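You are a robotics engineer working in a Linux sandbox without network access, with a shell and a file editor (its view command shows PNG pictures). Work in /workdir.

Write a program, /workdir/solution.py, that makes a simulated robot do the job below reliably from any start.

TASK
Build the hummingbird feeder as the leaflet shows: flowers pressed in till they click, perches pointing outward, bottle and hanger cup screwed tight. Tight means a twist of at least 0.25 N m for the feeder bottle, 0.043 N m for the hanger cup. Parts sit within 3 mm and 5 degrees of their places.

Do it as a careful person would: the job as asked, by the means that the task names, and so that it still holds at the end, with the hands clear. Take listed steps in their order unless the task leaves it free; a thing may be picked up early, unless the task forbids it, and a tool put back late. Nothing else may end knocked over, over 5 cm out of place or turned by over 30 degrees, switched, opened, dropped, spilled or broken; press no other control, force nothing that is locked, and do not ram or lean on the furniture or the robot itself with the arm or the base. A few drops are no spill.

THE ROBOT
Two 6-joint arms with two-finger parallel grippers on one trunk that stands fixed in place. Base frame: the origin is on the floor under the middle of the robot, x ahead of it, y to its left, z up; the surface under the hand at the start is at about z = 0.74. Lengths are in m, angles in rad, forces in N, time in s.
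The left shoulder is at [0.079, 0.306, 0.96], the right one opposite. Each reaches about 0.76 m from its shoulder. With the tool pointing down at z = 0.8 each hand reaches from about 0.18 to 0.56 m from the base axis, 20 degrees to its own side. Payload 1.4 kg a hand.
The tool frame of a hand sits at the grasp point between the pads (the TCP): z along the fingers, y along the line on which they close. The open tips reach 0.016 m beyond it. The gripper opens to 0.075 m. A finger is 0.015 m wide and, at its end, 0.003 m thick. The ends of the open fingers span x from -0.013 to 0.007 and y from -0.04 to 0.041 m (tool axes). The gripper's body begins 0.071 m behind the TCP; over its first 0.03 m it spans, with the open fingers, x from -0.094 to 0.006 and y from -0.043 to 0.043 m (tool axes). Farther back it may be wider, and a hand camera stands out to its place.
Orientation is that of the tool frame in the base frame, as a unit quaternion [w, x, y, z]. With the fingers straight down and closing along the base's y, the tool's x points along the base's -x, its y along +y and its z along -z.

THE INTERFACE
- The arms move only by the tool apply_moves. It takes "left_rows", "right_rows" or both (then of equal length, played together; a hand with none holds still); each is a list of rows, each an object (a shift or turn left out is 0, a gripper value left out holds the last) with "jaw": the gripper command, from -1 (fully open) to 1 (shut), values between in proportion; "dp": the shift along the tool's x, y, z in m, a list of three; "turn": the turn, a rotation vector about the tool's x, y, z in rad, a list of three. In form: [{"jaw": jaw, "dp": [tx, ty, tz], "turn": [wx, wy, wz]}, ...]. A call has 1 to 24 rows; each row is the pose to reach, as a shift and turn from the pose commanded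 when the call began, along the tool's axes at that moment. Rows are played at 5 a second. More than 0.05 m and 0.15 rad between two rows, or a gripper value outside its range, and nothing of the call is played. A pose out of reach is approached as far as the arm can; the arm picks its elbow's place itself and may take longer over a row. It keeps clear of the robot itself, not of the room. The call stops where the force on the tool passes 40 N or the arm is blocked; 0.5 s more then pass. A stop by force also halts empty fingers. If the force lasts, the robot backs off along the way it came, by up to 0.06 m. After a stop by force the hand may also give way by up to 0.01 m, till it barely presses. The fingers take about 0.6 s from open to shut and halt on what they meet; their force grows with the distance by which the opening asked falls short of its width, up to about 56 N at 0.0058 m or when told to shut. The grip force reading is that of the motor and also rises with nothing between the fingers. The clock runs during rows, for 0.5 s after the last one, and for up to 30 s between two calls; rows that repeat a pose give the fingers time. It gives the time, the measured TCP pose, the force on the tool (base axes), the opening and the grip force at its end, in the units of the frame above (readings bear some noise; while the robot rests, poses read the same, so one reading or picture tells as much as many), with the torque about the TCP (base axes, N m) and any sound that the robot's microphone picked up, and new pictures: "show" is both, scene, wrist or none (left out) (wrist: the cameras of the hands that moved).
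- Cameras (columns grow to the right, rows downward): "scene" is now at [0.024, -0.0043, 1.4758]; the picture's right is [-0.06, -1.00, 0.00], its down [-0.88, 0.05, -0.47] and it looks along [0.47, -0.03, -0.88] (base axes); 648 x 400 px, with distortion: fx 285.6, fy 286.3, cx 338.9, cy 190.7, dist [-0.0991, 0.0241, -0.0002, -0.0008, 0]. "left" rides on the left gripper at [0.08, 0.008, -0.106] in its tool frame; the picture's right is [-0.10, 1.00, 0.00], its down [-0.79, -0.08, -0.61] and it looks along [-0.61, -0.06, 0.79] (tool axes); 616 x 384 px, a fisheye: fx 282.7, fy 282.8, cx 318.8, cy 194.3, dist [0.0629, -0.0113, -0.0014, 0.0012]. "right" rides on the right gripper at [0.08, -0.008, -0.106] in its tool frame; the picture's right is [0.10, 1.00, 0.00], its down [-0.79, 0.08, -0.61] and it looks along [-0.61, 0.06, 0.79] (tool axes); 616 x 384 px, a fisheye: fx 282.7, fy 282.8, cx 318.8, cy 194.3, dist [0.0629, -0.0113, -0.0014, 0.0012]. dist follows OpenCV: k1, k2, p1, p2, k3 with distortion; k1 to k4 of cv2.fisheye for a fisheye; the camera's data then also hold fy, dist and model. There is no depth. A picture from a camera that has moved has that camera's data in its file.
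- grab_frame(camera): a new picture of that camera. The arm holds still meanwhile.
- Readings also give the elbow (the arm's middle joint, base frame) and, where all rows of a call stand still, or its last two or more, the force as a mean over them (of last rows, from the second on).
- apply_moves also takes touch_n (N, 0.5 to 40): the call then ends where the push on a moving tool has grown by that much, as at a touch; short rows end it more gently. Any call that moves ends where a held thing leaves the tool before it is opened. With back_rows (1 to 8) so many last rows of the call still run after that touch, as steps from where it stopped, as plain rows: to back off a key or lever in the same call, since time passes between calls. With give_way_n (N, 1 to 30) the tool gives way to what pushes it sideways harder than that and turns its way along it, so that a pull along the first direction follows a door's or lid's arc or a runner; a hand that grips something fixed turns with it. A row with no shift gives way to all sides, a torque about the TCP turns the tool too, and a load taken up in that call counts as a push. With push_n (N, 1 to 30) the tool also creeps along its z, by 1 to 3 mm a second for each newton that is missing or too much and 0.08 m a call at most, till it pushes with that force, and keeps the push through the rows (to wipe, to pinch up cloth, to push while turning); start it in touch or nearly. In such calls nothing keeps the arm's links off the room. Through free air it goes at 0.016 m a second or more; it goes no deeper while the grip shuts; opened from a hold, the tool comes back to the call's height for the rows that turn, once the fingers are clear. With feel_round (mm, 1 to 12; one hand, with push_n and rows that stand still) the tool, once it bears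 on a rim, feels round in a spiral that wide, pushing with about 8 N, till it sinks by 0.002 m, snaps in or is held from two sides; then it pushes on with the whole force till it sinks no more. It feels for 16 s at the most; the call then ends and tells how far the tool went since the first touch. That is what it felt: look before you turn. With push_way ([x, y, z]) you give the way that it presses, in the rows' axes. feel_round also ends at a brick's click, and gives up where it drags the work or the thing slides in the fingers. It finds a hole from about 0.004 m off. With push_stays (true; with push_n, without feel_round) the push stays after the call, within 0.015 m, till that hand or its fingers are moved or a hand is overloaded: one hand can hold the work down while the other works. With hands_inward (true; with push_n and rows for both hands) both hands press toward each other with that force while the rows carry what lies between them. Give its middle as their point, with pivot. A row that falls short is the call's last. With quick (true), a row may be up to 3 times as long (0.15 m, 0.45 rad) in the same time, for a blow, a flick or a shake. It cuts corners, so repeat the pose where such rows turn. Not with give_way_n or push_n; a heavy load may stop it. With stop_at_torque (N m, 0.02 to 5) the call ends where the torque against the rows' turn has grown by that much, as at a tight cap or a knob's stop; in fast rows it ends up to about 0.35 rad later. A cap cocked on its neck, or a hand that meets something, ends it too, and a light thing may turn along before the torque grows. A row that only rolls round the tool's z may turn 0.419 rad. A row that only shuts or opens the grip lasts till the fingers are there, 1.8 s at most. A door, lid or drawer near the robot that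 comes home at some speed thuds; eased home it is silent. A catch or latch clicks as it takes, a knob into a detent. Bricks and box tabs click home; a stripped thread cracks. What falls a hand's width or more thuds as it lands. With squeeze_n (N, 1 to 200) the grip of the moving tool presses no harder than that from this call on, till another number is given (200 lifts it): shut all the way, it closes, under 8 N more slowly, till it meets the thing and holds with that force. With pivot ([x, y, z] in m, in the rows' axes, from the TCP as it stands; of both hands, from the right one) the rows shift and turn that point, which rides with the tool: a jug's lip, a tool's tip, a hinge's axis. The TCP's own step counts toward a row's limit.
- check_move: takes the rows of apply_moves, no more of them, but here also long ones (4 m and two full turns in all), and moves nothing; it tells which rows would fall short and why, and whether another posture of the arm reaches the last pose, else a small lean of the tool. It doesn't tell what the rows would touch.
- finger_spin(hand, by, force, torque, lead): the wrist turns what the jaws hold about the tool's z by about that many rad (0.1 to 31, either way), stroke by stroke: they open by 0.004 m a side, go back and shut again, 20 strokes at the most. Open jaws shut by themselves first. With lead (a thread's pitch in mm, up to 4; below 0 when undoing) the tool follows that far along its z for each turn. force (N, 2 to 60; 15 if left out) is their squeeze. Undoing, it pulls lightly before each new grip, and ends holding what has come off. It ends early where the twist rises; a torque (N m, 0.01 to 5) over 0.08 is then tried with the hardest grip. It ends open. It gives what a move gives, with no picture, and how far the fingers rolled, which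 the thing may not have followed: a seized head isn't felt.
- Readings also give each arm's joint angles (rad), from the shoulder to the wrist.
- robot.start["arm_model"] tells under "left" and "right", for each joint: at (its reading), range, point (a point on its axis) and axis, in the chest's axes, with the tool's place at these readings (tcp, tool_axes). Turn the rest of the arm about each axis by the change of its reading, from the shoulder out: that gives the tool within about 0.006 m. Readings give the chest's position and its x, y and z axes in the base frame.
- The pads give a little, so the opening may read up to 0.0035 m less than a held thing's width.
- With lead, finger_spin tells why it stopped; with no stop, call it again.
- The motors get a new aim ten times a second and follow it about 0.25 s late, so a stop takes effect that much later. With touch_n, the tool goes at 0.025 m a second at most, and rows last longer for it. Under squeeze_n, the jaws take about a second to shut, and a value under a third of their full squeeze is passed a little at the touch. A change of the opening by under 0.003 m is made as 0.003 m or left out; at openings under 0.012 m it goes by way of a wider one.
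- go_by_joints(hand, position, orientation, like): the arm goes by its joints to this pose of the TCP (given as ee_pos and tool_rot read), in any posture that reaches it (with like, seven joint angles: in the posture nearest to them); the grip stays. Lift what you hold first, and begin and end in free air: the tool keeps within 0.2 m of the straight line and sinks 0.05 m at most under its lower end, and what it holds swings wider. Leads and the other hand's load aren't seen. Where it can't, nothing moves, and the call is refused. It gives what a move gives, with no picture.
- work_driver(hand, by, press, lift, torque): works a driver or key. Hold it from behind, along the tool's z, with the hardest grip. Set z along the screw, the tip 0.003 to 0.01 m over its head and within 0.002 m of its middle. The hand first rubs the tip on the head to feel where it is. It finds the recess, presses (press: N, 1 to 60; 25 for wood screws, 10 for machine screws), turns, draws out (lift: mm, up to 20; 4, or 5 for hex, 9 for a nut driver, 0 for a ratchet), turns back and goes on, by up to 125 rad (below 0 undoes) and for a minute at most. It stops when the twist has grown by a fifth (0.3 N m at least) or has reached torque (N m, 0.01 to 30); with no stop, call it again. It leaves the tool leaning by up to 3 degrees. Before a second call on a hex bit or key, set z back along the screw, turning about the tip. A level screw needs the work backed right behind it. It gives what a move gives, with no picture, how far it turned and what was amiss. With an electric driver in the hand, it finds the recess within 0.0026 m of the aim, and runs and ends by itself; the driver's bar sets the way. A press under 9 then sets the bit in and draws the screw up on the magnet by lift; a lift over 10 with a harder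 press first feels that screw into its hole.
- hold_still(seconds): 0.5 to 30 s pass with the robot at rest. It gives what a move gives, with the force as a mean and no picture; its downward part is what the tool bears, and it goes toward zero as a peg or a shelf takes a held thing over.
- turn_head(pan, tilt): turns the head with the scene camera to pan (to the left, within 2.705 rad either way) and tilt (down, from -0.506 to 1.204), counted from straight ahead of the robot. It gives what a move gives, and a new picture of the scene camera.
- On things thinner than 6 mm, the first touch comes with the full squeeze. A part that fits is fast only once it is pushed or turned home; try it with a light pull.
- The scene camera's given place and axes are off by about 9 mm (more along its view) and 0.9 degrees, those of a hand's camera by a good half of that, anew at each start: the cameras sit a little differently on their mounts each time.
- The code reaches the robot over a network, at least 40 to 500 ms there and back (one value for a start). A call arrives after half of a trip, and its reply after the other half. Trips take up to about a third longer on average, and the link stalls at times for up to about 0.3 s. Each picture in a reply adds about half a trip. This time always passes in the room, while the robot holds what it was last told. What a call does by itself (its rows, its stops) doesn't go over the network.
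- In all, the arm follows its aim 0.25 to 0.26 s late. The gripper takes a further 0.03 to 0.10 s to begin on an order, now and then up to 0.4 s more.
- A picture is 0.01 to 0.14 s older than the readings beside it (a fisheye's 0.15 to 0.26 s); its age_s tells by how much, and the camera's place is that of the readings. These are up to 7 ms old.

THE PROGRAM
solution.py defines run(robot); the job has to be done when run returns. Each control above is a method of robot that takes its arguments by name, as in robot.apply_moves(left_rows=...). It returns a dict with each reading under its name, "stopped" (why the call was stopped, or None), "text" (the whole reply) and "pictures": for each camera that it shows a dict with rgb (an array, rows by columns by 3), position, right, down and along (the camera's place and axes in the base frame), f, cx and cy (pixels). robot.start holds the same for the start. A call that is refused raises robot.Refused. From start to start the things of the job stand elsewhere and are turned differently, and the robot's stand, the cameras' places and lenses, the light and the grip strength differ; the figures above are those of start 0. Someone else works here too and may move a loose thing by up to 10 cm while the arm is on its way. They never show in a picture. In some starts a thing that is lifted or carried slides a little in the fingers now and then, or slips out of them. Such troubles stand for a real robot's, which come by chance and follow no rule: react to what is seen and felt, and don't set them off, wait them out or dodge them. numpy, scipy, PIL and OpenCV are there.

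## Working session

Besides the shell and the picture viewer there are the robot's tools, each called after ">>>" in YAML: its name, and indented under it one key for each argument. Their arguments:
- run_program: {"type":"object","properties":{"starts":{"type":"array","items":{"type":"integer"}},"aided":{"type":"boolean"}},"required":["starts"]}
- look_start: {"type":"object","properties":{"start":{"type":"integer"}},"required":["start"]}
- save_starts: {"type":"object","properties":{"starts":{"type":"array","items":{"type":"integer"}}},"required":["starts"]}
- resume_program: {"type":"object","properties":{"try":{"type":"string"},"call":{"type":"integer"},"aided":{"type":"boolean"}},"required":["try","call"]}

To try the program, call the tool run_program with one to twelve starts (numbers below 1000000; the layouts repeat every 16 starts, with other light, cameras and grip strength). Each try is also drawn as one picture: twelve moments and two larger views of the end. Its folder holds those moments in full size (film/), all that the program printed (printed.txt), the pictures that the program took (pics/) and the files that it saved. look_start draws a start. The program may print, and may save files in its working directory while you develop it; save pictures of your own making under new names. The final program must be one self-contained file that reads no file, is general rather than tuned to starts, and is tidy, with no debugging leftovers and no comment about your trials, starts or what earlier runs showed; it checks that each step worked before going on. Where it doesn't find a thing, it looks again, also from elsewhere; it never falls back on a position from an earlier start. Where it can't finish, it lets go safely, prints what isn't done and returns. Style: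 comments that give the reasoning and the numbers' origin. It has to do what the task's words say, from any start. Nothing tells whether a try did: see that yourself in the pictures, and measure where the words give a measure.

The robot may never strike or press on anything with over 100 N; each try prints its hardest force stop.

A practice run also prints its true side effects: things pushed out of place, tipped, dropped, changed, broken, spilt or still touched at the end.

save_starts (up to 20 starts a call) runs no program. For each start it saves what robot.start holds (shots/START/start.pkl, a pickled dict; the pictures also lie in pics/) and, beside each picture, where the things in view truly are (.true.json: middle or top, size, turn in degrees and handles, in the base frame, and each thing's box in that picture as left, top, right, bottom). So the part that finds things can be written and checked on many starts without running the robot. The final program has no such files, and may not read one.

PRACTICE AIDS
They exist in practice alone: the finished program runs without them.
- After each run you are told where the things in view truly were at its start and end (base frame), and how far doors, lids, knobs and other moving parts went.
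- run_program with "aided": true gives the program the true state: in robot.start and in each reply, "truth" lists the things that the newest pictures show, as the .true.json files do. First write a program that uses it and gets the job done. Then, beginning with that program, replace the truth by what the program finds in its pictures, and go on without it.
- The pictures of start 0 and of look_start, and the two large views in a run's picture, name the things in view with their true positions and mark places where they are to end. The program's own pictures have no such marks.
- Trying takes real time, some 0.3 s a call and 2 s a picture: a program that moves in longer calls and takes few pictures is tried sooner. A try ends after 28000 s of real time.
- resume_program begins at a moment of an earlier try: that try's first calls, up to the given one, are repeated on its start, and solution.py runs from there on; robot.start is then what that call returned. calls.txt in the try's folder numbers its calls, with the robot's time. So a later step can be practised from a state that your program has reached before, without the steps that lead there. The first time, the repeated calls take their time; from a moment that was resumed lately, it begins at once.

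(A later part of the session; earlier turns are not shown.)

```bash
cd /workdir/dev/src; cat 60_scene.py 70_motion.py
```

```text
# ---------------------------------------------------------------- what is where

def support(count):
    """The share of an outline that was found; a few points alone prove little."""
    return count[0] / (count[1] + 4)


def evidence(covariance, normal, gradient):
    """The log likelihood, but for a constant, of a measurement under a prior."""
    blend = np.eye(6) + covariance @ normal
    return (gradient @ np.linalg.solve(blend, covariance @ gradient) - np.linalg.slogdet(blend)[1]) / 2


class Fit:
    """A shape, with all that is mounted on it, laid on its edges in a view."""

    def __init__(self, view, members, others, pose, prior, reaches):
        start = pose
        for reach in reaches:
            self.measured = [pose @ local for _, local in members]
            own = [(shape, where) for (shape, _), where in zip(members, self.measured)]
            self.terms = [view.measure(shape, where, others + own, reach) for shape, where in own]
            normal, gradient, self.count = (sum(values) for values in zip(*self.terms))
            axes = adjoint(pose)
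            self.normal, drift = axes.T @ normal @ axes, to_twist(inverse(start) @ pose)
            change = np.linalg.solve(np.eye(6) + prior @ self.normal, prior @ (axes.T @ gradient + self.normal @ drift))
            pose = pose @ from_twist(change - drift)
        self.pose, self.support = pose, support(self.count)
        if members[0][0].glossy.any():
            self.distrust(apply(inverse(pose), view.pose[:3, 3])[0], members[0][0])

    def distrust(self, eye, shape):
        """Reflections shift a glossy outline as a whole, by a millimetre or so; seen end on, it tells no tilt."""
        tilt = 0.01 + 0.1 * ramp(abs(unit(eye - shape.centre)[2]), 0.75, 0.87)
        near = adjoint(self.pose @ shift(z=np.clip(eye[2], 0.02, 0.13) if tilt > 0.02 else shape.centre[2]))
        normal, gradient, count = self.terms[0]
        blend = np.linalg.inv(np.eye(6) + normal @ near @ np.diag(spread(0.6 * MM, tilt) ** 2) @ near.T)
        self.terms[0] = blend @ normal, blend @ gradient, count
        self.normal = adjoint(self.pose).T @ blend @ normal @ adjoint(self.pose)


MOVED, ANYWHERE = 0.13, 0.3  # how far a thing is sought: others move things by up to 0.1 m
NARROW, WIDE = (5, 4, 3, 2, 2), (12, 10, 8, 6, 4, 3, 2, 2)  # how far (px) edges are sought, step by step


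class Scene:
    """Both arms and all things in one estimate, and its update from pictures."""

    def __init__(self, robot):
        self.robot, self.belief, self.chance = robot, Belief(), np.random.default_rng(0)
        self.left, self.right = self.arms = [Arm(robot, self.belief, side) for side in ("left", "right")]
        self.things = [Thing(self.belief, kind) for kind in [BASIN, COVER, BOTTLE, CUP] + [FLOWER, PERCH] * 3 + BOARDS]
        self.basin, self.cover, self.bottle, self.cup = self.things[:4]
        picture = robot.turn_head(pan=0.0, tilt=1.0)["pictures"]["scene"]  # straight ahead shows the whole table
        self.head = Node(self.belief, None, camera_pose(picture), spread((5 * MM, 5 * MM, 9 * MM), 0.012))

    def other(self, arm):
        return self.right if arm is self.left else self.left

    def family(self, thing):
        return [thing] + [part for part in self.things if part.known and part.parent is thing]

    def members(self, thing):
        back = inverse(thing.pose())
        return [(part.shape, back @ part.pose()) for part in self.family(thing)]

    def bodies(self, without):
        return ([(thing.shape, thing.pose()) for thing in self.things if thing.known and thing not in without]
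                + [(shape, arm.pose()) for arm in self.arms if arm.hand not in without
                   for shape in (fingers_shape(arm.width), HAND_BODY)])

    def known_points(self, without, spacing=3 * MM):
        clouds = [apply(thing.pose(), thing.shape.skin(spacing)[0]) for thing in self.things
                  if thing.known and thing not in without and thing.kind.colour != BOARD]
        return np.vstack(clouds + [np.zeros((0, 3))])

    def relative(self, node, other):
        """How a node's pose as seen from another changes with the estimated quantities, in its own axes."""
        return adjoint(inverse(node.pose())) @ (node.jacobian() - other.jacobian())

    def doubt(self, node, other):
        rows = self.relative(node, other)
        return rows @ self.belief.covariance @ rows.T

    def linearised(self, view, nodes, fit):
        """A fit as normal equations for all estimated quantities."""
        normal, gradient = 0, 0
        for node, measured, (node_normal, node_gradient, _) in zip(nodes, fit.measured, fit.terms):
            own, rows = adjoint(measured), self.relative(node, view.camera)
            weight = own.T @ node_normal @ own
            miss = to_twist(inverse(measured) @ view.pose @ inverse(view.camera.pose()) @ node.pose())
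            normal, gradient = normal + rows.T @ weight @ rows, gradient + rows.T @ (own.T @ node_gradient - weight @ miss)
        return normal, gradient

    def update(self, view, nodes, fit):
        for _ in range(3):
            covariance = self.belief.step(*self.linearised(view, nodes, fit))
        self.belief.accept(covariance)
        view.pose = view.camera.pose()

    def see_fingers(self, arm, view):
        """The fingers' outline ties the camera to the hand.  Tells whether it was found."""
        fingers, prior = [(fingers_shape(arm.width), np.eye(4))], self.doubt(arm.hand, arm.camera)
        # The camera may be farther off its place than edges are sought, most of all along its view.
        starts = view.pose @ combos(shift([0, -0.006, 0.006]), shift(y=[0, -0.006, 0.006]), shift(z=[0, -0.012, 0.012]))
        fit = max((Fit(view, fingers, [], start @ inverse(view.pose) @ arm.pose(), prior, (8, 6, 4, 3, 2, 2)) for start in starts),
                  key=lambda fit: fit.support)
        if fit.support > 0.55:
            self.update(view, [arm.hand], fit)
        return fit.support > 0.55

    def rematch(self, view, thing, reach):
        """Poses near the believed one, shifted and turned on the table, that suit the colours in a view."""
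        spacing = 0.7 * match_cell(thing.shape.radius)
        skins = [(apply(local, shape.skin(spacing)[0]), shape.skin(spacing)[1]) for shape, local in self.members(thing)]
        turns = turn(Z, np.arange(-55, 61 if reach < ANYWHERE else 301, 5) * DEG) @ frame(thing.pose()[:3, :3])
        return match_poses([view], np.vstack([s[0] for s in skins]), np.concatenate([s[1] for s in skins]), turns,
                           thing.middle(), reach, (0,) if thing.slack is SLACK_LEVEL else (0, 0.008), 3,
                           self.known_points(self.family(thing)))

    def observe(self, view, thing, reach=MOVED):
        """Update the estimate with a thing's outline in a view.  Tells whether it was found.

        If it is not where it should be, it is sought as far as it may have slid or, by reach, been moved.
        """
        view.pose = view.camera.pose()
        family, members, pose = self.family(thing), self.members(thing), thing.pose()
        others, tight, slack = self.bodies(family), self.doubt(thing, view.camera), thing.blur(thing.slack)
        sure = 0.5 if self.bottle in family else 0.62  # reflections break up the bottle's outline
        fit = Fit(view, members, others, pose, tight, NARROW)
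        if fit.support < sure + 0.15 and reach:
            starts = [pose]
            if fit.support < sure and thing.parent is None:
                starts += self.rematch(view, thing, reach)
            elif fit.support < sure:
                starts += list(pose @ from_twist(1.5 * np.vstack([np.eye(6), -np.eye(6)]) * thing.slack @ thing.give().T))
            for start in starts:
                wide = Fit(view, members, others, start, tight + slack, WIDE)
                if wide.support > fit.support + (0.06 if start is pose or thing.parent is None else 0.12):
                    fit = wide
                if fit.support > sure + 0.15:
                    break
        if fit.support < sure - 0.15:
            return False
        miss = fit.normal @ to_twist(inverse(pose) @ fit.pose)
        moved = evidence(tight + slack, fit.normal, miss) > evidence(tight, fit.normal, miss) + 3
        if moved and fit.support < sure - 0.05:
            return False
        if moved and thing.slack is SLACK_LEVEL:
            thing.stand(fit.pose, 0.02)
        elif moved:
            thing.put(thing.parent, fit.pose, thing.slack, thing.slack)
        self.update(view, family, fit)
        if thing.slack is SLACK_LOOSE:
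            self.ground(thing)
        return True

    def ground(self, thing):
        """A loose part that is found near the table's top, or under it, rests on it."""
        points = apply(thing.pose(), thing.shape.vertices)
        lowest = points[points[:, 2].argmin()]
        miss = TABLE - lowest[2]
        if miss > -3 * MM:
            row = np.r_[Z, np.cross(lowest, Z)] @ thing.jacobian() / (1.5 * MM)
            self.belief.accept(self.belief.step(np.outer(row, row), row * miss / (1.5 * MM)))

    def identify(self, views, place, things):
        """Which of these unplaced things lies at a place, and how.  The arm is still at the last view."""
        tried = []
        for thing in {thing.kind: thing for thing in things}.values():
            kind = thing.kind
            points, colours = kind.shape.skin(0.7 * match_cell(kind.shape.radius))
            level = turn(Z, circle(round(kind.period / (3 * DEG)), kind.period)) if kind.level else None
            for turns in (level, kind.tumbles):
                if turns is None or (kind.level and turns is not level and tried[-1][0] > 0.55):
                    continue
                flat = turns is level
                # Both views together tell most, but only where the arm's error is the same in both.
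                poses = [pose for some, heights in ((views, (0, 0.005, 0.01)), (views[:1], (0,)), (views[1:], (0,)))
                         for pose in match_poses(some, points, colours, turns, place, 0.02 + 0.7 * kind.shape.radius,
                                                 (0,) if flat else heights, 2 if flat else 4, self.known_points(()))]
                fits = [self.judge(views, kind.shape, pose, flat) + (thing, flat) for pose in poses]
                tried.append(max(fits, key=lambda entry: entry[0]))
        score, pose, thing, flat = max(tried, key=lambda entry: entry[0])
        for twist in self.chance.normal(0, spread(2 * MM, 0.18), (12, 6)):  # out of a false minimum
            if 0.4 < score < 0.82 and not flat:
                start = pose @ shift(*thing.shape.centre) @ from_twist(twist) @ shift(*-thing.shape.centre)
                score, pose = max((score, pose), self.judge(views, thing.shape, start, flat), key=lambda entry: entry[0])
        if score < (0.48 if thing.kind.colour == BOARD or thing.kind is BOTTLE else 0.6):
            return None
        if thing.kind is BOTTLE:  # it is eight-sided and lies on one of its flats
            pose = pose @ turn(Z, np.arctan2(pose[2, 1], pose[2, 0]))
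        if flat:
            thing.stand(pose, 3 * MM)
        else:
            thing.put(None, pose, spread(3 * MM, 0.1), SLACK_LOOSE)
        self.observe(views[-1], thing, 0)
        return thing

    def judge(self, views, shape, pose, flat):
        """A guessed pose refined on the views in turn, each of which may be off by its own error; and its support."""
        members, others, counts = [(shape, np.eye(4))], self.bodies(()), []
        doubt = prior = np.diag((spread((0.01, 0.01, 2 * MM), (0.005, 0.005, 0.1)) if flat else spread(8 * MM, 0.25)) ** 2)
        for view, reaches in zip(views * 2, (WIDE, WIDE, WIDE[2:], WIDE[2:])):
            fit = Fit(view, members, others, pose, doubt, reaches)
            doubt = np.linalg.inv(np.linalg.inv(prior) + fit.normal) + np.diag(spread(2.5 * MM, 0.01) ** 2)
            pose, counts = fit.pose, counts + [fit.count]
            if len(counts) == 2 and max(map(support, counts)) < 0.3:
                break
        return support(sum(counts[-2:])), pose


# ---------------------------------------------------------------- paths

# The robot's own deck and the arms' feet on it, triangulated from the cameras: front, half width, bottom, top.
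DECK, FEET = (0.159, 0.43, 0.795, 0.861), (0.13, 0.4, 0.86, 0.93)
SHY = 0.01  # by check_move, the robot keeps its arms about this far from them
ROOM = 0.02  # clearance sought on free paths: the arm runs up to 0.01 m off its aim
WALL_YS = np.arange(-0.7, 0.6, 0.02)


def from_deck(points):
    x, y, z = np.moveaxis(points, -1, 0)
    return np.min([np.linalg.norm(np.maximum([x - front, abs(y) - half, np.maximum(bottom - z, z - top)], 0), axis=0)
                   for front, half, bottom, top in (DECK, FEET)], 0)


def from_refusal(arm, postures, opening):
    """How far the arm, by its readings, stays from where the robot stops it before the deck."""
    centres, radii = arm_spheres(arm.origin @ link_frames(arm.sign, postures), opening)
    return (from_deck(centres) - radii).min(-1) - SHY


class Motion(Scene):
    """Clearances, routes, and places to look from."""

    def __init__(self, robot):
        super().__init__(robot)
        self.wall, self.edge = np.full(len(WALL_YS), 9.0), 0.0  # x of the leaflets' feet and the table's near edge
        self.wary = 0.045  # the arms' bulk keeps this much farther from the leaflets; less once they are calibrated

    def clearance(self, centres, radii, without=(), limit=ROOM, table=True):
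        """The least gap from each set of spheres (..., n, 3) to the room and the things that nobody holds."""
        x, y, z = np.moveaxis(centres, -1, 0)
        lean = np.minimum(0.25 * (z - TABLE), 0.055) - self.wary * ramp(radii, 0.003, 0.01)
        wall = np.hypot(np.maximum(np.interp(y, WALL_YS, self.wall) + lean - x, 0), np.maximum(z - TABLE - 0.27, 0))
        # Brushing the table does no harm, so it counts as 2 mm farther away.
        gap = np.minimum(np.minimum(z - TABLE + 2 * MM if table else 1, np.minimum(wall, from_deck(centres))) - radii, limit)
        radii = np.broadcast_to(radii, gap.shape)
        for thing in self.things:
            if thing.known and thing not in without and all(thing is not arm.held for arm in self.arms):
                near = np.linalg.norm(centres - thing.middle(), axis=-1) < thing.shape.radius + radii + limit
                for some in (near & (radii < 0.008), near & (radii >= 0.008)):
                    if some.any():
                        reach = limit + radii[some].max()
                        distance = thing.shape.distance(apply(inverse(thing.pose()), centres[some]), reach)
                        gap[some] = np.minimum(gap[some], distance - radii[some])
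        return gap.min(-1)

    def spheres(self, arm, postures, opening=None):
        """Spheres round the arm and what it holds."""
        frames = arm.joints.frames(postures)
        centres, radii = arm_spheres(frames, arm.width if opening is None else opening)
        if arm.held:
            points = apply(arm.held.value, arm.held.shape.skin(8 * MM)[0])
            centres = np.concatenate([centres, apply(frames[..., 5, :, :], points)], -2)
            radii = np.r_[radii, np.full(len(points), 2 * MM)]
        return centres, radii

    def room(self, arm, postures, elbow_room=0.0):
        """The arm's clearance in these postures; the other arm counts as nearer by elbow_room."""
        centres, radii = self.spheres(arm, postures)
        other_centres, other_radii = self.spheres(self.other(arm), self.other(arm).q)
        apart = np.array([gaps(some, radii, other_centres, other_radii).min() for some in centres])
        return np.min([self.clearance(centres, radii), apart - elbow_room, from_refusal(arm, postures, arm.width)], 0)

    def free(self, arm, corners, ends):
        """Whether a path keeps its distance; near its ends it only has to gain on their own clearance."""
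        legs = [np.linspace(a, b, int(abs(b - a).max() / 0.045) + 2) for a, b in zip(corners, corners[1:])]
        postures = np.vstack(legs)
        places = arm.read_pose(postures)[:, :3, 3]
        needed = np.minimum(*(gap - 2 * MM + 0.15 * np.linalg.norm(places - places[k], axis=1) for k, gap in zip((0, -1), ends)))
        needed = np.minimum(needed, 0.9 * ROOM)
        return all((self.room(arm, postures[k::3]) >= needed[k::3]).all() for k in range(min(3, len(postures))))

    def route(self, arm, goal, then=()):
        """Corners of a free path to a posture, or None: straight, over the top, or by a random detour.

        then: postures that the robot also has to allow, straight on from there.
        """
        if leeway(goal) < -0.02 or not np.isfinite(then).all():
            return None
        ends = self.room(arm, np.array([arm.q, goal]))
        poses = arm.joints.frames(np.array([arm.q, goal]))[:, 5]
        lifts = shift([0, -0.03, -0.07], 0, [0.04, 0.08, 0.1])
        raised = [[[]] + [[q] for q in arm.solve(np.vstack([lifts @ pose, pose @ shift(z=[-0.045])])) if leeway(q) > 0] for pose in poses]
        # Far from its ends a path stays high if it can, as something may have been moved under it.
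        far = np.linalg.norm(poses[0, :2, 3] - poses[1, :2, 3]) > 0.08
        low = (poses[:, 2, 3] < TABLE + 0.085) & far
        ways = [a + b for a, b in sorted(((a, b) for a in raised[0] for b in raised[1]),
                                         key=lambda way: (np.array([len(way[0]), len(way[1])]) != low).sum())]
        for _ in range(40):
            detour = (arm.q + goal) / 2 + self.chance.normal([0, -0.25, 0, 0, 0, 0], 0.3)
            if leeway(detour) > 0:
                ways.append(raised[0][self.chance.integers(len(raised[0]))] + [detour] + raised[1][self.chance.integers(len(raised[1]))])
        free = (way + [goal] for way in ways if self.free(arm, [arm.q] + way + [goal], ends))
        return next((way for way in islice(free, 3) if arm.allowed(way + list(then))), None)

    def go(self, arm, goal, then=()):
        corners = self.route(arm, goal, then)
        if corners is None:
            raise Blocked(f"the {arm.side} arm finds no free way")
        arm.travel(corners)

    def park(self, *arms):
        """To the side, out of the other arm's way and the head camera's sight."""
        for arm in arms:
            goal = arm.solve((shift(0.24, -0.47 * arm.sign, 0.96) @ turn(Z, -0.5 * arm.sign) @ DOWN)[None])[0]
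            if abs(goal - arm.q).max() > 0.1:
                self.go(arm, goal)

    def make_room(self, arm, point):
        if np.linalg.norm(self.other(arm).pose()[:2, 3] - point[:2]) < 0.4:
            self.park(self.other(arm))

    def look(self, arm, *where, **how):
        self.post(arm, *where, **how)
        return arm.view()

    def post(self, arm, point, unlike=(), distance=0.16, height=0.03, without=()):
        """Take the arm's camera near a point, from a direction unlike the given ones.

        height: the hand stays that far above the table, for things not yet known.
        """
        turns = combos(turn(Z, circle(12)), turn(Y, np.array([10, -15, -35]) * DEG), turn(X, np.array([-25, 0, 25]) * DEG), DOWN)
        # Above the picture's middle, so that the fingers stay short of the point and do not hide it.
        aims = [np.array([0, -np.sin(up), np.cos(up)]) * distance * k for up in (0.15, 0.32, 0.48) for k in (1, 1.15, 1.35, 1.6)]
        poses = shift(*point) @ combos(turns, shift(*-apply(arm.camera.value, np.array(aims)).T))
        postures = arm.solve(poses)
        eyes = (poses @ arm.camera.value)[:, :3, 3]
        ways = unit(point - eyes)
        cost = (np.linalg.norm(point - eyes, axis=1) / 0.04 + 0.6 * np.linalg.norm(postures - arm.q, axis=1)
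                + 4 * ramp(ways[:, 2], -0.5, -0.2) + sum(4 * ramp(ways @ way, 0.5, 1.0) for way in unlike))
        good = np.flatnonzero((leeway(postures) > 0.1) & (poses[:, 2, 3] > TABLE + height + 0.02))
        other = self.spheres(self.other(arm), self.other(arm).q)
        for some in np.array_split(good[np.argsort(cost[good])], len(good) // 20 + 1):
            sight = point - ways[some, None] * np.arange(0.03, 0.13, 0.008)[:, None]
            seen = np.minimum(self.clearance(sight, 0.0, without), gaps(sight, 0.0, *other).min(-1)) > 6 * MM
            for k in some[seen]:
                corners = self.room(arm, postures[k][None], 0.025)[0] > 0.8 * ROOM and self.route(arm, postures[k])
                if corners:
                    return arm.travel(corners)
        raise Blocked(f"the {arm.side} arm finds no place to look from")
```

```bash
cd /workdir/dev/src; cat 75_finder.py 80_plans.py
```

```text
# ---------------------------------------------------------------- finding the things

class Finder(Motion):
    """Calibration, and the search for things: coarsely from the head, then closely from the hands."""

    def overview(self):
        self.park(*self.arms)
        picture = self.robot.grab_frame(camera="scene")["pictures"]["scene"]
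        return View(picture, self.head, colour_cast(picture["rgb"]))

    def overviews(self):
        """Ever more views of the table, for as long as something is missing."""
        yield self.overview()
        for y in (-0.1, -0.3, -0.5, 0.1, 0.3):
            for x in (self.edge + 0.06, self.edge + 0.22):
                point = np.array([x, y, TABLE])
                try:
                    yield self.look(self.nearer(point), point, distance=0.27, height=0.09)
                except Failed:
                    pass

    def nearer(self, point):
        """The arm on that side; the other one makes room."""
        arm = self.left if point[1] > 0 else self.right
        self.make_room(arm, point)
        return arm

    def map_table(self, view):
        """Where the leaflets stand (they are far less red than wood), and where the table begins."""
        xs = np.arange(0.14, 0.95, 0.004)
        a, b = chroma(view.from_above(xs, WALL_YS, TABLE))
        paper = np.cumsum((a - view.cast[0] < 0.1) & (a - view.cast[0] > -0.2) & (xs[:, None] > 0.4), 0)
        span = 20
        step = paper[2 * span:] - 2 * paper[span:-span] + paper[:-2 * span]
        step[np.cumsum(np.cumsum(step > 0.6 * span, 0) > 0, 0) > span] = 0  # the nearest step counts
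        feet = np.where(step.max(0) > 0.6 * span, xs[span:-span][step.argmax(0)], 9.0)
        self.wall = ndimage.minimum_filter1d(ndimage.median_filter(feet, 3), 3)
        wood = (b - view.cast[1] > 0.3)[:, abs(WALL_YS) < 0.3].mean(1)
        self.edge = xs[np.cumsum(wood - 0.5)[xs < 0.5].argmin()]

    def calibrate(self):
        """Both hands look at the basin from many sides, which shows the errors of their joints and cameras."""
        for view in self.overviews():
            if view.camera is self.head:
                self.map_table(view)
                overview = view
            self.basin.stand(shift(0.45), 0.2)
            if self.observe(view, self.basin, ANYWHERE):
                break
        else:
            raise Failed("the basin is nowhere to be seen")
        for arm in self.arms:
            ways, found, fingers = [], 0, 0
            self.park(self.other(arm))
            while found < 5 or fingers < 3:
                if len(ways) == 12:
                    raise Failed(f"the {arm.side} camera does not make out the basin and its own fingers")
                arm.jaw = 0.02 if fingers == 1 else FULL_OPENING
                view = self.look(arm, self.basin.middle(), ways, 0.2, 0.09 if found < 2 else 0.07)
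                ways.append(unit(self.basin.middle() - view.pose[:3, 3]))
                if fingers < 3:
                    fingers += self.see_fingers(arm, view)
                found += self.observe(view, self.basin)
        overview.pose = self.head.pose()
        self.map_table(overview)
        self.wary = 0.008

    def patches(self, view, kind):
        """Places where a view shows a kind's colour that no known thing explains, strongest first."""
        xs, ys = np.arange(self.edge - 0.05, 0.8, 3 * MM), np.arange(-0.68, 0.5, 3 * MM)
        board = kind.colour == BOARD
        plane = TABLE + (0.008 if board else min(kind.shape.radius / 2, 0.02))
        like = likeness(kind.colour, view.from_above(xs, ys, plane), view.cast)
        if board:
            like = like - ndimage.gaussian_filter(like, 25)
        like = like * (xs[:, None] < np.interp(ys, WALL_YS, self.wall) - 0.008)
        for thing in self.things:
            if thing.known and (thing.kind.colour != BOARD or board):
                covered = stamp(view.onto_plane(apply(thing.pose(), thing.shape.skin(3 * MM)[0]), plane), xs, ys)
                like = like * (1 - cv2.dilate(covered, np.ones((5, 5), np.uint8)))
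        blur = min(kind.shape.radius / 2, 0.025) / (3 * MM)
        like = ndimage.gaussian_filter(like, blur)
        i, j = np.nonzero((like == ndimage.maximum_filter(like, int(3 * blur))) & (like > 0.07))
        return np.c_[xs[i], ys[j], np.full(len(i), plane)][np.argsort(-like[i, j])]

    def inspect(self, place, things):
        """Close views of a place, and which of the things they show."""
        arm, kind = self.nearer(place), things[0].kind
        views, ways = [], []
        for _ in range(3):
            views.append(self.look(arm, place, ways, 0.27 if kind.colour == BOARD else 0.17, 0.07))
            ways.append(unit(place - views[-1].pose[:3, 3]))
            self.recheck(views[-1], place)
            if len(views) == 1 and kind.colour != BOARD:
                near = [spot for spot in self.patches(views[0], kind) if np.linalg.norm(spot - place) < 0.05]
                if not near:
                    return
                place = min(near, key=lambda spot: np.linalg.norm(spot - place))
            if len(views) > 1 and self.identify(views[-2:], place, things):
                return

    def recheck(self, view, place):
        """Known things next to a place steady the camera's pose."""
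        for thing in self.things:
            if thing.known and thing.parent is None and thing.kind.colour != BOARD:
                if np.linalg.norm(thing.middle() - place) < 0.1 + thing.shape.radius:
                    self.observe(view, thing, 0)

    def centred(self, view, place, kind):
        """A board's patch may lie anywhere along it; this gives its middle."""
        if kind.colour != BOARD:
            return place
        points, colours = kind.shape.skin(0.7 * match_cell(kind.shape.radius))
        pose = match_poses([view], points, colours, turn(Z, circle(30, np.pi)), place, 0.08, (0,), 1, self.known_points(()))[0]
        return np.r_[pose[:2, 3], place[2]]

    def forget_moved(self, view):
        """Loose parts whose colour is gone from their place in the head camera's view count as unknown."""
        if not self.observe(view, self.basin) and not self.observe(view, self.basin, ANYWHERE):
            self.basin.stand(self.basin.pose(), 0.03)
        for thing in self.things[1:]:
            if thing.known and thing.parent is None and thing.kind.colour != BOARD:
                points = apply(inverse(view.pose) @ thing.pose(), thing.shape.skin(3 * MM)[0])
                in_sight = view.onto_plane(apply(view.pose, points), DECK[3])[:, 0].min() > DECK[0]
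                if in_sight and likeness(thing.kind.colour, view.sample(view.project(points)[None]), view.cast).mean() < 0.12:
                    thing.known = False

    def search(self, things):
        """Check the head camera's view for changes, and find those of the things whose place is not known."""
        for view in self.overviews():
            if view.camera is self.head:
                self.forget_moved(view)
            for colour in (RED, COPPER, YELLOW, GREEN, BOARD):
                tried = []
                while len(tried) < 6:
                    missing = [thing for thing in things if not thing.known and thing.kind.colour == colour]
                    places = [place for place in (self.patches(view, missing[0].kind) if missing else ())
                              if all(np.linalg.norm(place - old) > 0.6 * missing[0].shape.radius for old in tried)]
                    if not places:
                        break
                    tried.append(places[0])
                    try:
                        self.inspect(self.centred(view, places[0], missing[0].kind), missing)
                    except Failed:
                        pass
            if all(thing.known or thing.kind.colour == BOARD for thing in things):
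                return


# ---------------------------------------------------------------- choosing grips

BACK = 0.035  # the fingers come to a grip, and leave it, straight along themselves from this far
LIFT = 0.03
LEAST = 1.2 * MM  # the tightest clearance that is planned for fingers
HANDOVER = 2.5  # its cost, against those of tight or awkward grips
# The giver's hand poses that are tried for a hand-over: in front of the robot, a little above the table.
MEETINGS = combos(shift([0.33, 0.41]), shift(y=[-0.1, 0, 0.1]), shift(z=TABLE + np.array([0.09, 0.15])), all_turns(70, 10))


Pick = namedtuple("Pick", "cost thing arm index grip width opening")


def awkwardness(postures, clearance):
    """A cost for tight spots and for postures near the arm's limits; infinite where it does not go at all."""
    free = leeway(postures).min(-1)
    return np.where((free > 0.06) & (clearance > LEAST), 2 * ramp(free, 0.35, 0.06) + 3 * ramp(clearance, 6 * MM, LEAST), np.inf)


def along(poses, distances):
    return poses[..., None, :, :] @ shift(z=-np.asarray(distances))


class Planner(Finder):
    """Which hand takes a part, and how, so that it can be mounted; by way of the other hand if need be."""

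    def hand_clearance(self, arm, postures, openings, without):
        """The least clearance over each row of postures (n, m, 6), with each row's opening."""
        least = np.full(len(postures), -1.0)
        for opening in np.unique(openings):
            rows = np.flatnonzero((openings == opening) & (leeway(postures).min(-1) > 0.06))
            for some in np.array_split(rows, len(rows) // 100 + 1):
                centres, radii = arm_spheres(arm.joints.frames(postures[some]), opening)
                least[some] = np.minimum(self.clearance(centres, radii, without, 6 * MM), from_refusal(arm, postures[some], opening)).min(-1)
        return least

    def picks(self, arm, thing, lean=0.0):
        """All ways to take a thing where it lies.  lean: tilts its grips, which are 15 degrees apart, a little more."""
        grips = thing.kind.grips
        leaning = grips.poses @ turn(Y, lean)
        poses = thing.pose() @ leaning
        postures = arm.solve(np.concatenate([along(poses, [0, 0.012, BACK]), (shift(z=LIFT) @ poses)[:, None]], 1))
        openings = np.minimum(grips.widths + [[16 * MM], [9 * MM]], FULL_OPENING)
        costs = np.array([awkwardness(postures, self.hand_clearance(arm, postures, some, [thing]))
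                          + ramp(grips.gaps[k], 4 * MM, 0) + 0.6 * k for k, some in enumerate(openings)])
        choice = costs.argmin(0), np.arange(len(poses))
        costs = costs[choice] + 1.5 * (1 + poses[:, 2, 2]) + grips.costs + thing.trouble(arm)
        return [Pick(costs[k], thing, arm, k, leaning[k], grips.widths[k], openings[choice][k]) for k in np.flatnonzero(np.isfinite(costs))]

    def all_picks(self, things, lean=0.0):
        return sorted((pick for thing in things for arm in self.arms for pick in self.picks(arm, thing, lean)), key=lambda pick: pick.cost)

    def puts(self, arm, thing, grips, widths, seats):
        """For each grip: what it costs to mount the thing with it, and the best of the seats (basin's frame)."""
        poses = (self.basin.pose() @ seats)[None] @ grips[:, None]
        flat = poses.reshape(-1, 4, 4)
        postures = arm.solve(np.concatenate([along(flat, [0, 0.015, BACK]), (shift(z=LIFT) @ flat)[:, None]], 1))
        openings = np.repeat(widths, len(seats)) + 7 * MM
        costs = awkwardness(postures, self.hand_clearance(arm, postures, openings, [thing])) + 5 * (1 + flat[:, 2, 2])
        # A camera that is nearly level with the part sees neither the seat nor, behind the collar, the part.
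        costs += 8 * ramp(unit((flat @ arm.camera.value)[:, :3, 3] - flat[:, :3, 3])[:, 2], 0.5, 0.1)
        costs = costs.reshape(len(grips), len(seats))
        if thing.kind.screwed:  # the seats run counterclockwise; the hand needs room to turn the other way
            blocked = np.isinf(costs)
            costs += 0.5 * blocked.sum(1, keepdims=True) + 2 * sum(np.roll(blocked, k, 1).astype(int) for k in (1, 2, 3))
        return costs.min(1), seats[costs.argmin(1)]

    def meetings(self, giver):
        postures = giver.solve(MEETINGS)
        good = leeway(postures) > 0.2
        centres, radii = arm_spheres(giver.joints.frames(postures[good]), 0.04)
        good[good] = np.minimum(self.clearance(centres, radii), from_refusal(giver, postures[good], 0.04)) > 0.9 * ROOM
        return MEETINGS[good], postures[good]

    def meeting(self, giver, thing, grip, other_grip, choices):
        """The cost of a hand-over between two grips, and the giver's posture for it."""
        taker, (poses, postures) = self.other(giver), choices
        parts = poses @ inverse(grip)
        takes = taker.solve(along(parts @ other_grip, [0, BACK]))
        backs = giver.solve(poses @ shift(z=-BACK))
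        # Low, and not over the basin, in case the part should drop.
        costs = (awkwardness(np.concatenate([takes, postures[:, None], backs[:, None]], 1), ROOM) + (parts[:, 2, 3] - TABLE) / 0.12
                 + ramp(np.linalg.norm(parts[:, :2, 3] - self.basin.pose()[:2, 3], axis=1), 0.14, 0.08)
                 + 2 * ramp(parts[:, 0, 3] - self.edge, 0.08, 0))
        for k in np.argsort(costs)[:12]:
            if np.isinf(costs[k]):
                break
            centres, radii = arm_spheres(taker.joints.frames(takes[k]), FULL_OPENING)
            own_centres, own_radii = arm_spheres(giver.joints.frames(postures[k]), 0.04)
            links = len(LINK_SPHERES)
            apart = min(gaps(centres[:, -links:], radii[-links:], own_centres, own_radii).min(),
                        gaps(centres, radii, own_centres[-links:], own_radii[-links:]).min())
            points = apply(parts[k], thing.shape.skin(8 * MM)[0])
            if min(apart, self.clearance(centres, radii, [thing]).min(), self.clearance(points, 0.005, [thing]),
                   from_refusal(taker, takes[k], FULL_OPENING).min()) > 0.9 * ROOM:
                return costs[k], postures[k]
        return np.inf, None

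    @staticmethod
    def share(grip, width, other_grips, other_widths):
        """The gap between two hands on one part, as the second comes open and the first leaves open."""
        out = []
        for other, other_width in zip(inverse(grip) @ other_grips, other_widths):
            least = -1.0
            if other[2, 2] < 0.55:  # nearer to parallel than this, the grippers' bodies always meet
                least = 1.0
                for first, second, pose in ((width, other_width + 11 * MM, other), (other_width, width + 8 * MM, inverse(other))):
                    still, moving = hand_spheres(first), hand_spheres(second)
                    if least > 0:
                        least = min(least, gaps(apply(along(pose, [0, 0.01, 0.022]), moving[:, :3]), moving[:, 3], still[:, :3], still[:, 3]).min())
            out.append(least)
        return np.array(out)

    def onward(self, giver, thing, grip, width, goals, depth):
        """The cheapest way on from a grip by hand-overs: its cost, the taker's grip and the giver's posture.

        goals: for each arm, what it costs to mount the thing with each grip.
        """
        taker, grips = self.other(giver), thing.kind.grips
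        costs = goals[taker].copy() if depth == 1 else grips.costs.copy()
        usable = np.flatnonzero(np.isfinite(costs))
        between = self.share(grip, width, grips.poses[usable], grips.widths[usable])
        costs[usable] += np.where(between > 1.5 * MM, 3 * ramp(between, 7 * MM, 1.5 * MM), np.inf)
        best = np.inf, None, None
        for k in np.argsort(costs)[:8 if depth == 1 else 25]:
            if costs[k] + HANDOVER * depth >= best[0]:
                break
            cost, posture = self.meeting(giver, thing, grip, grips.poses[k], self.choices[giver])
            if depth > 1 and np.isfinite(cost):
                cost += self.onward(taker, thing, grips.poses[k], grips.widths[k], goals, depth - 1)[0]
            best = min(best, (costs[k] + cost + HANDOVER, k, posture), key=lambda way: way[0])
        return best

    def goals(self, thing, seats):
        """What it costs each arm to mount a thing with each of its grips."""
        grips, costs = thing.kind.grips, {}
        self.choices = {arm: self.meetings(arm) for arm in self.arms}
        for arm in self.arms:
            costs[arm] = np.full(len(grips.poses), np.inf)
            costs[arm][grips.mounts] = self.puts(arm, thing, grips.poses[grips.mounts], grips.widths[grips.mounts], seats)[0]
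        return costs

    def plan(self, things, goals):
        """The pick that leads to mounting one of the things most easily, or None."""
        for lean in np.array([0, 5, -5]) * DEG:
            picks = self.all_picks(things, lean)
            least, best = min([(np.inf, None)] + [(pick.cost + goals[pick.arm][pick.index], pick) for pick in picks], key=lambda way: way[0])
            for depth, count in ((1, 60), (2, 6)):
                floor = HANDOVER * depth + min(costs.min() for costs in goals.values())
                for pick in picks[:count]:
                    if pick.cost + floor + 1 < least and (depth == 1 or best is None):
                        cost = pick.cost + self.onward(pick.arm, pick.thing, pick.grip, pick.width, goals, depth)[0]
                        least, best = min((least, best), (cost, pick), key=lambda way: way[0])
            if best:
                return best
```

```bash
cd /workdir/dev/src; cat 85_handling.py 87_sliding.py 88_screwing.py
```

```text
# ---------------------------------------------------------------- taking, handing over, inserting

FOR_GRIP = spread((1.2 * MM, 0.8 * MM, 1.2 * MM), 0.04)  # allowed misses, along and about the tool's axes
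FOR_FIT = spread((0.4 * MM, 0.4 * MM, 1.5 * MM), (0.02, 0.02, 0.012))  # and a part's; the fits have under 1 mm of play


class Handling(Planner):
    def sight(self, arm, *things):
        """A new view from the arm where it stands, which has to show these things."""
        view = arm.view()
        for thing in things:
            if not self.observe(view, thing):
                raise Failed(f"the {arm.side} camera does not find the {thing.kind.name}")

    def reach_for(self, arm, thing, grip, opening):
        """Bring the open fingers round a thing, looking at it on the way."""
        planned = thing.pose() @ grip
        arm.set_jaw(opening)
        before, there = arm.solve(along(planned, [BACK, -0.003]))
        self.go(arm, before, [there])
        for back in (0.018, 0):
            self.sight(arm, thing)
            target = thing.pose() @ grip
            leave = 1 if thing.parent is None and thing.kind is not BOTTLE else 2  # loose parts lie in tight spots
            if np.linalg.norm(target[:3, 3] - planned[:3, 3]) > leave * 6 * MM or angle_between(target, planned) > leave * 0.12:
                raise Changed(f"the {thing.kind.name} is not where it was")
            arm.glide(target @ shift(z=-back))
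            arm.settle(np.eye(4), target @ shift(z=-back), FOR_GRIP)
            if np.linalg.norm(arm.pose()[:3, 3] - (target @ shift(z=-back))[:3, 3]) > 4 * MM:
                raise Failed(f"the {arm.side} hand does not get to the {thing.kind.name}")

    def move_clear(self, arm, ways):
        """The first that the arm can do of these moves (back along the fingers, upward)."""
        for back, up in ways:
            pose = shift(z=up) @ arm.pose() @ shift(z=-back)
            if leeway(arm.line_to(pose, 4)).min() > 0:
                return arm.glide(pose, 0.005)

    def back_off(self, arm):
        self.move_clear(arm, ((BACK, 0), (BACK / 2, LIFT / 2), (0, LIFT), (BACK / 3, 0)))

    def close_on(self, arm, thing, width):
        arm.relax()
        arm.set_jaw(0, squeeze_n=thing.kind.squeeze)
        arm.span = width
        if not arm.gripping() or arm.width > 1.1 * width + 1.5 * MM:  # over its corners a part is up to a tenth wider
            raise Failed(f"the {arm.side} fingers have not closed on the {thing.kind.name}")

    def hold(self, arm, thing, grip):
        thing.put(arm.hand, thing.pose(), spread((1 * MM, 2 * MM, 1 * MM), 0.08), SLACK_HELD)
        arm.held, arm.grip = thing, grip

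    def open_up(self, arm):
        """Open a little; first the springs are unwound, or the hand would jump."""
        arm.relax()
        arm.set_jaw(max(arm.span, arm.width) + 8 * MM)
        arm.held = None

    def grasp(self, pick):
        """Close a hand on a thing.  A pick that fails is remembered, so that others are tried first."""
        try:
            self.make_room(pick.arm, pick.thing.middle())
            self.reach_for(pick.arm, pick.thing, pick.grip, pick.opening)
            self.close_on(pick.arm, pick.thing, pick.width)
        except Failed as mishap:
            if not isinstance(mishap, Changed):
                pick.thing.failed.append(pick)
            raise

    def take(self, pick):
        self.grasp(pick)
        self.hold(pick.arm, pick.thing, pick.index)
        pick.arm.glide(shift(z=LIFT) @ pick.arm.pose(), 0.005)
        self.observe(pick.arm.view(), pick.thing)

    def hand_over(self, giver, k, posture):
        thing, taker = giver.held, self.other(giver)
        grips = thing.kind.grips
        self.park(taker)
        self.go(giver, posture)
        self.observe(giver.view(), thing)
        self.reach_for(taker, thing, grips.poses[k], grips.widths[k] + 11 * MM)
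        self.close_on(taker, thing, grips.widths[k])
        self.hold(taker, thing, k)
        self.open_up(giver)
        self.back_off(giver)
        self.observe(taker.view(), thing)

    def bring(self, thing, seats):
        """Hand a held part over until a hand can mount it; gives that arm and the seat."""
        goals = self.goals(thing, seats)
        for _ in range(4):
            arm = self.left if self.left.held is thing else self.right
            grip, cost, seat = inverse(thing.value), np.inf, None
            if thing.kind.grips.mounts[arm.grip]:
                (cost,), (seat,) = self.puts(arm, thing, grip[None], np.array([arm.span]), seats)
            for depth in (1, 2):
                other_cost, k, posture = self.onward(arm, thing, grip, arm.span, goals, depth)
                if np.isfinite(min(cost, other_cost)):
                    break
            else:
                break
            if cost < other_cost + 1:
                return arm, seat
            self.hand_over(arm, k, posture)
        raise Failed(f"no hand can mount the {thing.kind.name} as it is held")

    def lay_down(self, arm):
        """Put the held part on a free spot of the table, as low-lying as the grip allows."""
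        thing = arm.held
        spots = combos(shift(self.edge + np.array([0.08, 0.14, 0.2])), shift(y=np.arange(-0.42, 0.43, 0.06)))
        spots = spots[self.clearance(spots[:, None, :3, 3] + [0, 0, TABLE + 0.02], thing.shape.radius, table=False) > 0.9 * ROOM]
        turns = combos(turn(Z, circle(8)), turn(Y, np.array([0, -30, 30, -60]) * DEG), turn(X, np.array([0, -30, 30]) * DEG), DOWN, thing.value)
        points = apply(turns, thing.shape.skin(8 * MM)[0])
        middles, heights = points.mean(1), points[..., 2].min(1)
        parts = combos(spots, shift(-middles[:, 0], -middles[:, 1], TABLE + 2 * MM - heights) @ turns)
        hands = parts @ inverse(thing.value)
        postures = arm.solve(np.concatenate([along(hands, [0, BACK]), (shift(z=LIFT) @ hands)[:, None]], 1))
        costs = (awkwardness(postures, ROOM) + np.tile(middles[:, 2] - heights, len(spots)) / 0.004 + hands[:, 2, 2]
                 + np.linalg.norm(hands[:, :3, 3] - [0.38, -0.15 * arm.sign, TABLE], axis=1) / 0.1)
        self.park(self.other(arm))
        clear = (k for k in np.argsort(costs)[:min(600, np.isfinite(costs).sum())]
                 if self.hand_clearance(arm, postures[k][None], np.array([arm.span + 8 * MM]), [thing])[0] > 3 * MM)
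        for k in islice(clear, 12):
            corners = self.route(arm, postures[k, 2])
            if corners:
                arm.travel(corners)
                arm.glide(hands[k], 0.005)
                self.open_up(arm)
                thing.lose()  # it may tumble
                return self.back_off(arm)
        raise Failed(f"there is no room to lay the {thing.kind.name} down")

    def watch(self, arms, thing):
        """Views of a part and the basin from these arms; tells how many showed both.

        Only the first, which is near, is trusted to find a small part afresh.
        """
        views = [(arm.view(), MOVED if arm is arms[0] or thing.kind is BOTTLE else 0) for arm in arms]
        return sum([all([self.observe(view, self.basin), self.observe(view, thing, reach)]) for view, reach in views])

    def spot(self, arm, point, ways):
        """Post the other arm's camera across these lines of sight, where it can, and add its own to them.

        Gives the arms that see.
        """
        other = self.other(arm)
        try:
            self.post(other, point, ways, 0.2, without=self.family(self.basin))
        except Failed:
            return [arm]
        ways.append(unit(point - other.camera.pose()[:3, 3]))
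        return [arm, other]

    def insert(self, arm, step, seat):
        """Lower the held part into the mouth of its seat on the basin; gives the arms that watch it."""
        thing, watchers, aside, mouth = arm.held, [arm], np.eye(4), step.mouth

        def at(height):
            return self.basin.pose() @ seat @ aside @ shift(z=height)

        def height_now():
            return (inverse(at(0)) @ thing.pose())[2, 3]

        self.make_room(arm, self.basin.middle())
        planned = at(0)
        above, pressed = arm.solve(at(np.array([mouth + 0.018, -0.015])) @ inverse(thing.value))
        self.go(arm, above, [pressed])
        self.sight(arm, self.basin)
        if np.linalg.norm(at(0)[:3, 3] - planned[:3, 3]) > 0.015 or angle_between(at(0), planned) > 0.25:
            raise Changed("the basin is not where it was")
        ways = [unit(at(mouth)[:3, 3] - arm.camera.pose()[:3, 3])]
        for attempt in range(6):
            # The bottle and the cup hide their ends from their own hand's camera; else it is enough, as a rule.
            for _ in range(2 * thing.kind.screwed if attempt == 0 else attempt < 4):
                watchers = self.spot(arm, at(mouth + 0.01)[:3, 3], ways)
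                self.watch(watchers, thing)
            if attempt > 1:  # the pictures must be off, so try round the place that they show
                aside = shift(*(2.2 if thing.kind is BOTTLE else 1.0) * MM * np.array([np.cos(2.4 * attempt), np.sin(2.4 * attempt)]))
            arm.glide(at(mouth + 0.005) @ inverse(thing.value), 0.005)
            if not self.watch(watchers, thing):
                continue
            arm.settle(thing.value, at(mouth + 0.003), FOR_FIT)
            self.watch(watchers, thing)
            for height in np.arange(mouth + 0.001, 0, -0.002):
                if height_now() > height - 0.0005:
                    arm.settle(thing.value, at(height), FOR_FIT, 3)
                if height_now() > height + 0.0035:
                    break
            self.watch(watchers, thing)
            if height_now() < step.inside or "snap" in arm.heard:
                return watchers
            down = arm.pose()
            arm.glide(shift(z=mouth + 0.01 - height_now()) @ down, 0.005)
            if thing.kind.screwed and arm.load() > thing.kind.weight + 0.6 * BASIN.weight:  # the thread had caught after all
                arm.glide(down, 0.003)
                return watchers
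        raise Failed(f"the {thing.kind.name} does not go into its seat")




# ---------------------------------------------------------------- sliding the basin

SHOULDERS = np.array([[0.06, 0.3], [0.06, -0.3]])
PERCH_SEATS = turn(Z, THIRDS) @ shift(SOCKET_CIRCLE * MM, 0, 0.0034)
# Where the perches will be, and the fingers that set them.
APRON = apply(PERCH_SEATS, np.array([[33, -21, 25], [33, 0, 25], [33, 21, 25], [0, -20, 25], [0, 20, 25]]) * MM).reshape(-1, 3)


class Sliding(Handling):
    """The basin is slid by one of its sockets to where the hands can work on it."""

    def unease(self, poses, reach, apron):
        """A cost for each place of the basin: 1 for each cm by which the nearer arm is farther off than reach."""
        radii = np.sort(np.linalg.norm(poses[:, None, :2, 3] - SHOULDERS, axis=2), 1)
        costs = 100 * np.maximum(radii[:, 0] - reach, 0) + 20 * np.maximum(radii[:, 1] - reach - 0.07, 0)
        costs += 100 * np.maximum(max(self.edge + 0.08, DECK[0] + 0.175) - poses[:, 0, 3], 0) ** 0.7
        if apron:
            costs += 8 * ramp(self.clearance(apply(poses, APRON), 0.0, self.family(self.basin), 0.03, False), 0.03, 0)
        return costs

    def slide_path(self, target):
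        """The basin's poses straight to a target, or None if it would touch something on the way."""
        start = self.basin.pose()
        way, yaw = target[:3, 3] - start[:3, 3], to_twist(inverse(start) @ target)[5]
        shares = eased(int((np.linalg.norm(way) + 0.1 * abs(yaw)) / 0.008) + 3)
        poses = shift(*(shares[:, None] * way).T) @ start @ turn(Z, shares * yaw)
        points = np.vstack([apply(local, shape.skin(8 * MM)[0]) for shape, local in self.members(self.basin)])
        points = points[np.hypot(points[:, 0], points[:, 1]) > 0.052]
        gap = self.clearance(apply(poses[::2], points), 0.0, self.family(self.basin), table=False)
        return poses if gap.min() > min(0.012, gap[0] - 2 * MM) and gap[-1] > 0.012 else None

    def plan_slide(self, reach, apron):
        """The best slide that is worth its trouble, as the pick and the basin's poses; or None."""
        start, steps = self.basin.pose(), np.arange(-12, 13) * 0.02
        targets = combos(shift(steps[:18]), shift(y=steps), start, turn(Z, np.array([0, -25, 25, -50, 50]) * DEG))
        costs = (self.unease(targets, reach, apron) + np.linalg.norm(targets[:, :3, 3] - start[:3, 3], axis=1) / 0.06
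                 + angle_between(targets, start))
        worth = np.flatnonzero(costs < self.unease(start[None], reach, apron)[0] - 1.5)
        picks = self.all_picks([self.basin])[:30] if len(worth) else []
        for index in worth[np.argsort(costs[worth])][:600]:
            poses = self.slide_path(targets[index])
            for pick in picks if poses is not None else ():
                hands = np.concatenate([poses[::3] @ pick.grip, along(poses[-1] @ pick.grip, [0, BACK])])
                if self.hand_clearance(pick.arm, pick.arm.solve(hands)[None], np.array([pick.opening]), self.family(self.basin))[0] > 4 * MM:
                    return pick, poses

    def bring_near(self, reach, apron):
        """Slide the basin, in up to three legs, while that gains anything."""
        for _ in range(3):
            slide = self.plan_slide(reach, apron)
            if slide is None:
                return
            pick, poses = slide
            arm = pick.arm
            self.park(self.other(arm))
            self.grasp(pick)
            grip = inverse(self.basin.pose()) @ arm.pose()
            try:
                arm.follow(arm.solve_near(poses @ grip))
            finally:
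                self.basin.stand(arm.pose() @ inverse(grip), 4 * MM)
            self.open_up(arm)
            self.back_off(arm)
            self.sight(arm, self.basin)
# ---------------------------------------------------------------- screwing

# Nothing but the table's friction holds the basin: it turns along at about 0.025 N m for each N that the hand
# pushes down.  So the push sets the twist, and no thread can be overdone.
RUNNING_PUSH = 7
SEATED = 0.1  # N m over the free-running twist: half of what that push allows, and four times the reading's noise
CHUNK, NUDGE = 22.5 * DEG, 9 * DEG  # the turns between two readings while the part runs down, and once it is seated


class Screwing(Sliding):
    """The hand turns about the thread's true axis, which the robot's own spin would miss by some degrees."""

    def on_axis(self, headings, height):
        """Hand poses straight over the basin's middle, at a height over its foot."""
        basin = self.basin.pose()
        return basin @ shift(z=height) @ turn(Z, headings - heading(basin)) @ DOWN

    def height_of(self, arm):
        return (inverse(self.basin.pose()) @ arm.pose())[2, 3]

    def sweep(self, arm, height):
        """How far the hand can turn from where it is: clockwise, and back."""
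        angles = np.arange(-48, 49) * 5 * DEG
        postures = arm.solve(self.on_axis(heading(arm.pose() @ DOWN) + angles, height))
        good = self.hand_clearance(arm, postures[:, None], np.full(len(angles), FULL_OPENING), self.family(self.basin)) > 5 * MM
        good[48] = True
        breaks = np.cumsum(~good)
        run = angles[good & (breaks == breaks[48])]
        return -run[0], run[-1]

    def swing(self, arm, angle, height):
        """The postures for a turn on the axis, clockwise, at up to 0.13 rad a row."""
        headings = heading(arm.pose() @ DOWN) - angle * eased(int(abs(angle) / 0.09) + 2)
        return arm.solve_near(self.on_axis(headings, height))

    def turn_down(self, arm, angle, push):
        """Turn the gripped part while pushing it down; gives how far the hand has turned."""
        before, postures = arm.pose(), self.swing(arm, angle, self.height_of(arm))
        aims = arm.leading(postures)[0] + arm.winding(np.vstack([postures, postures[-1:]]), before[:3, 3], -push * Z)
        arm.play(arm.spaced(aims))
        return to_twist(inverse(before) @ arm.pose())[5]

    def regrip(self, arm, thing, step):
        """Open, turn back as far as the arm can, and shut again."""
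        thread, width = step.thread, arm.span
        arm.relax()
        arm.set_jaw(width + 20 * MM)
        back = (self.sweep(arm, thread.grip)[1] + 1e-6) // thread.facet * thread.facet
        if back == 0:
            raise Failed(f"the {arm.side} arm has no room to turn the {thing.kind.name}")
        goal = heading(arm.pose() @ DOWN) + back
        arm.follow(self.swing(arm, -back, thread.grip))
        self.observe(arm.view(), self.basin)
        arm.settle(np.eye(4), self.on_axis(goal, thread.grip), FOR_GRIP)
        self.close_on(arm, thing, width)

    def screw(self, arm, thing, step):
        """Run a part down its thread, which has caught as it was set on, and tighten it.

        Tells whether that took about as many turns as the thread has.
        """
        thread, twists, firm, room = step.thread, [0.03] * 5, 0, None
        self.park(self.other(arm))
        while thing.turned < (thread.turns + 1.5) * 2 * np.pi:
            # Past the thread's length the basin must be turning along unfelt, on a slick spot.
            push = thread.pushes[firm - 1] if firm else RUNNING_PUSH * (1 + ramp(thing.turned / (2 * np.pi) - thread.turns, 0.1, 0.4))
            if room is None:
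                room = self.sweep(arm, self.height_of(arm))[0]
                arm.press(arm.pose()[:3, 3], -push * Z)
            if room < NUDGE:
                self.regrip(arm, thing, step)
                room = None
                continue
            angle = min(room, NUDGE if firm else CHUNK)
            if firm:
                arm.set_jaw(0, squeeze_n=thread.squeeze)
                arm.press(arm.pose()[:3, 3], -push * Z)
            turned, room = self.turn_down(arm, angle, push), room - angle
            if not arm.gripping():
                raise Failed(f"the {thing.kind.name} has slipped out of the fingers")
            rise = arm.twist - np.median(twists)
            if firm and rise > thread.twist:
                thing.loosen(spread((0, 0, thread.pitch * thread.turns / 3), 0))
                return thing.turned > 0.75 * thread.turns * 2 * np.pi
            firm = firm + 1 if rise > SEATED else 0
            if firm > len(thread.pushes):
                break
            if not firm:
                twists.append(arm.twist)
                thing.turned += turned
                height = thread.pitch * max(thread.turns - thing.turned / (2 * np.pi), 0)
                pose = self.basin.pose() @ step.seats[0] @ shift(z=height) @ turn(Z, heading(thing.value) - turned)
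                thing.put(self.basin, pose, step.play, SLACK_MOUNTED)
        raise Failed(f"the {thing.kind.name} does not get tight")
```

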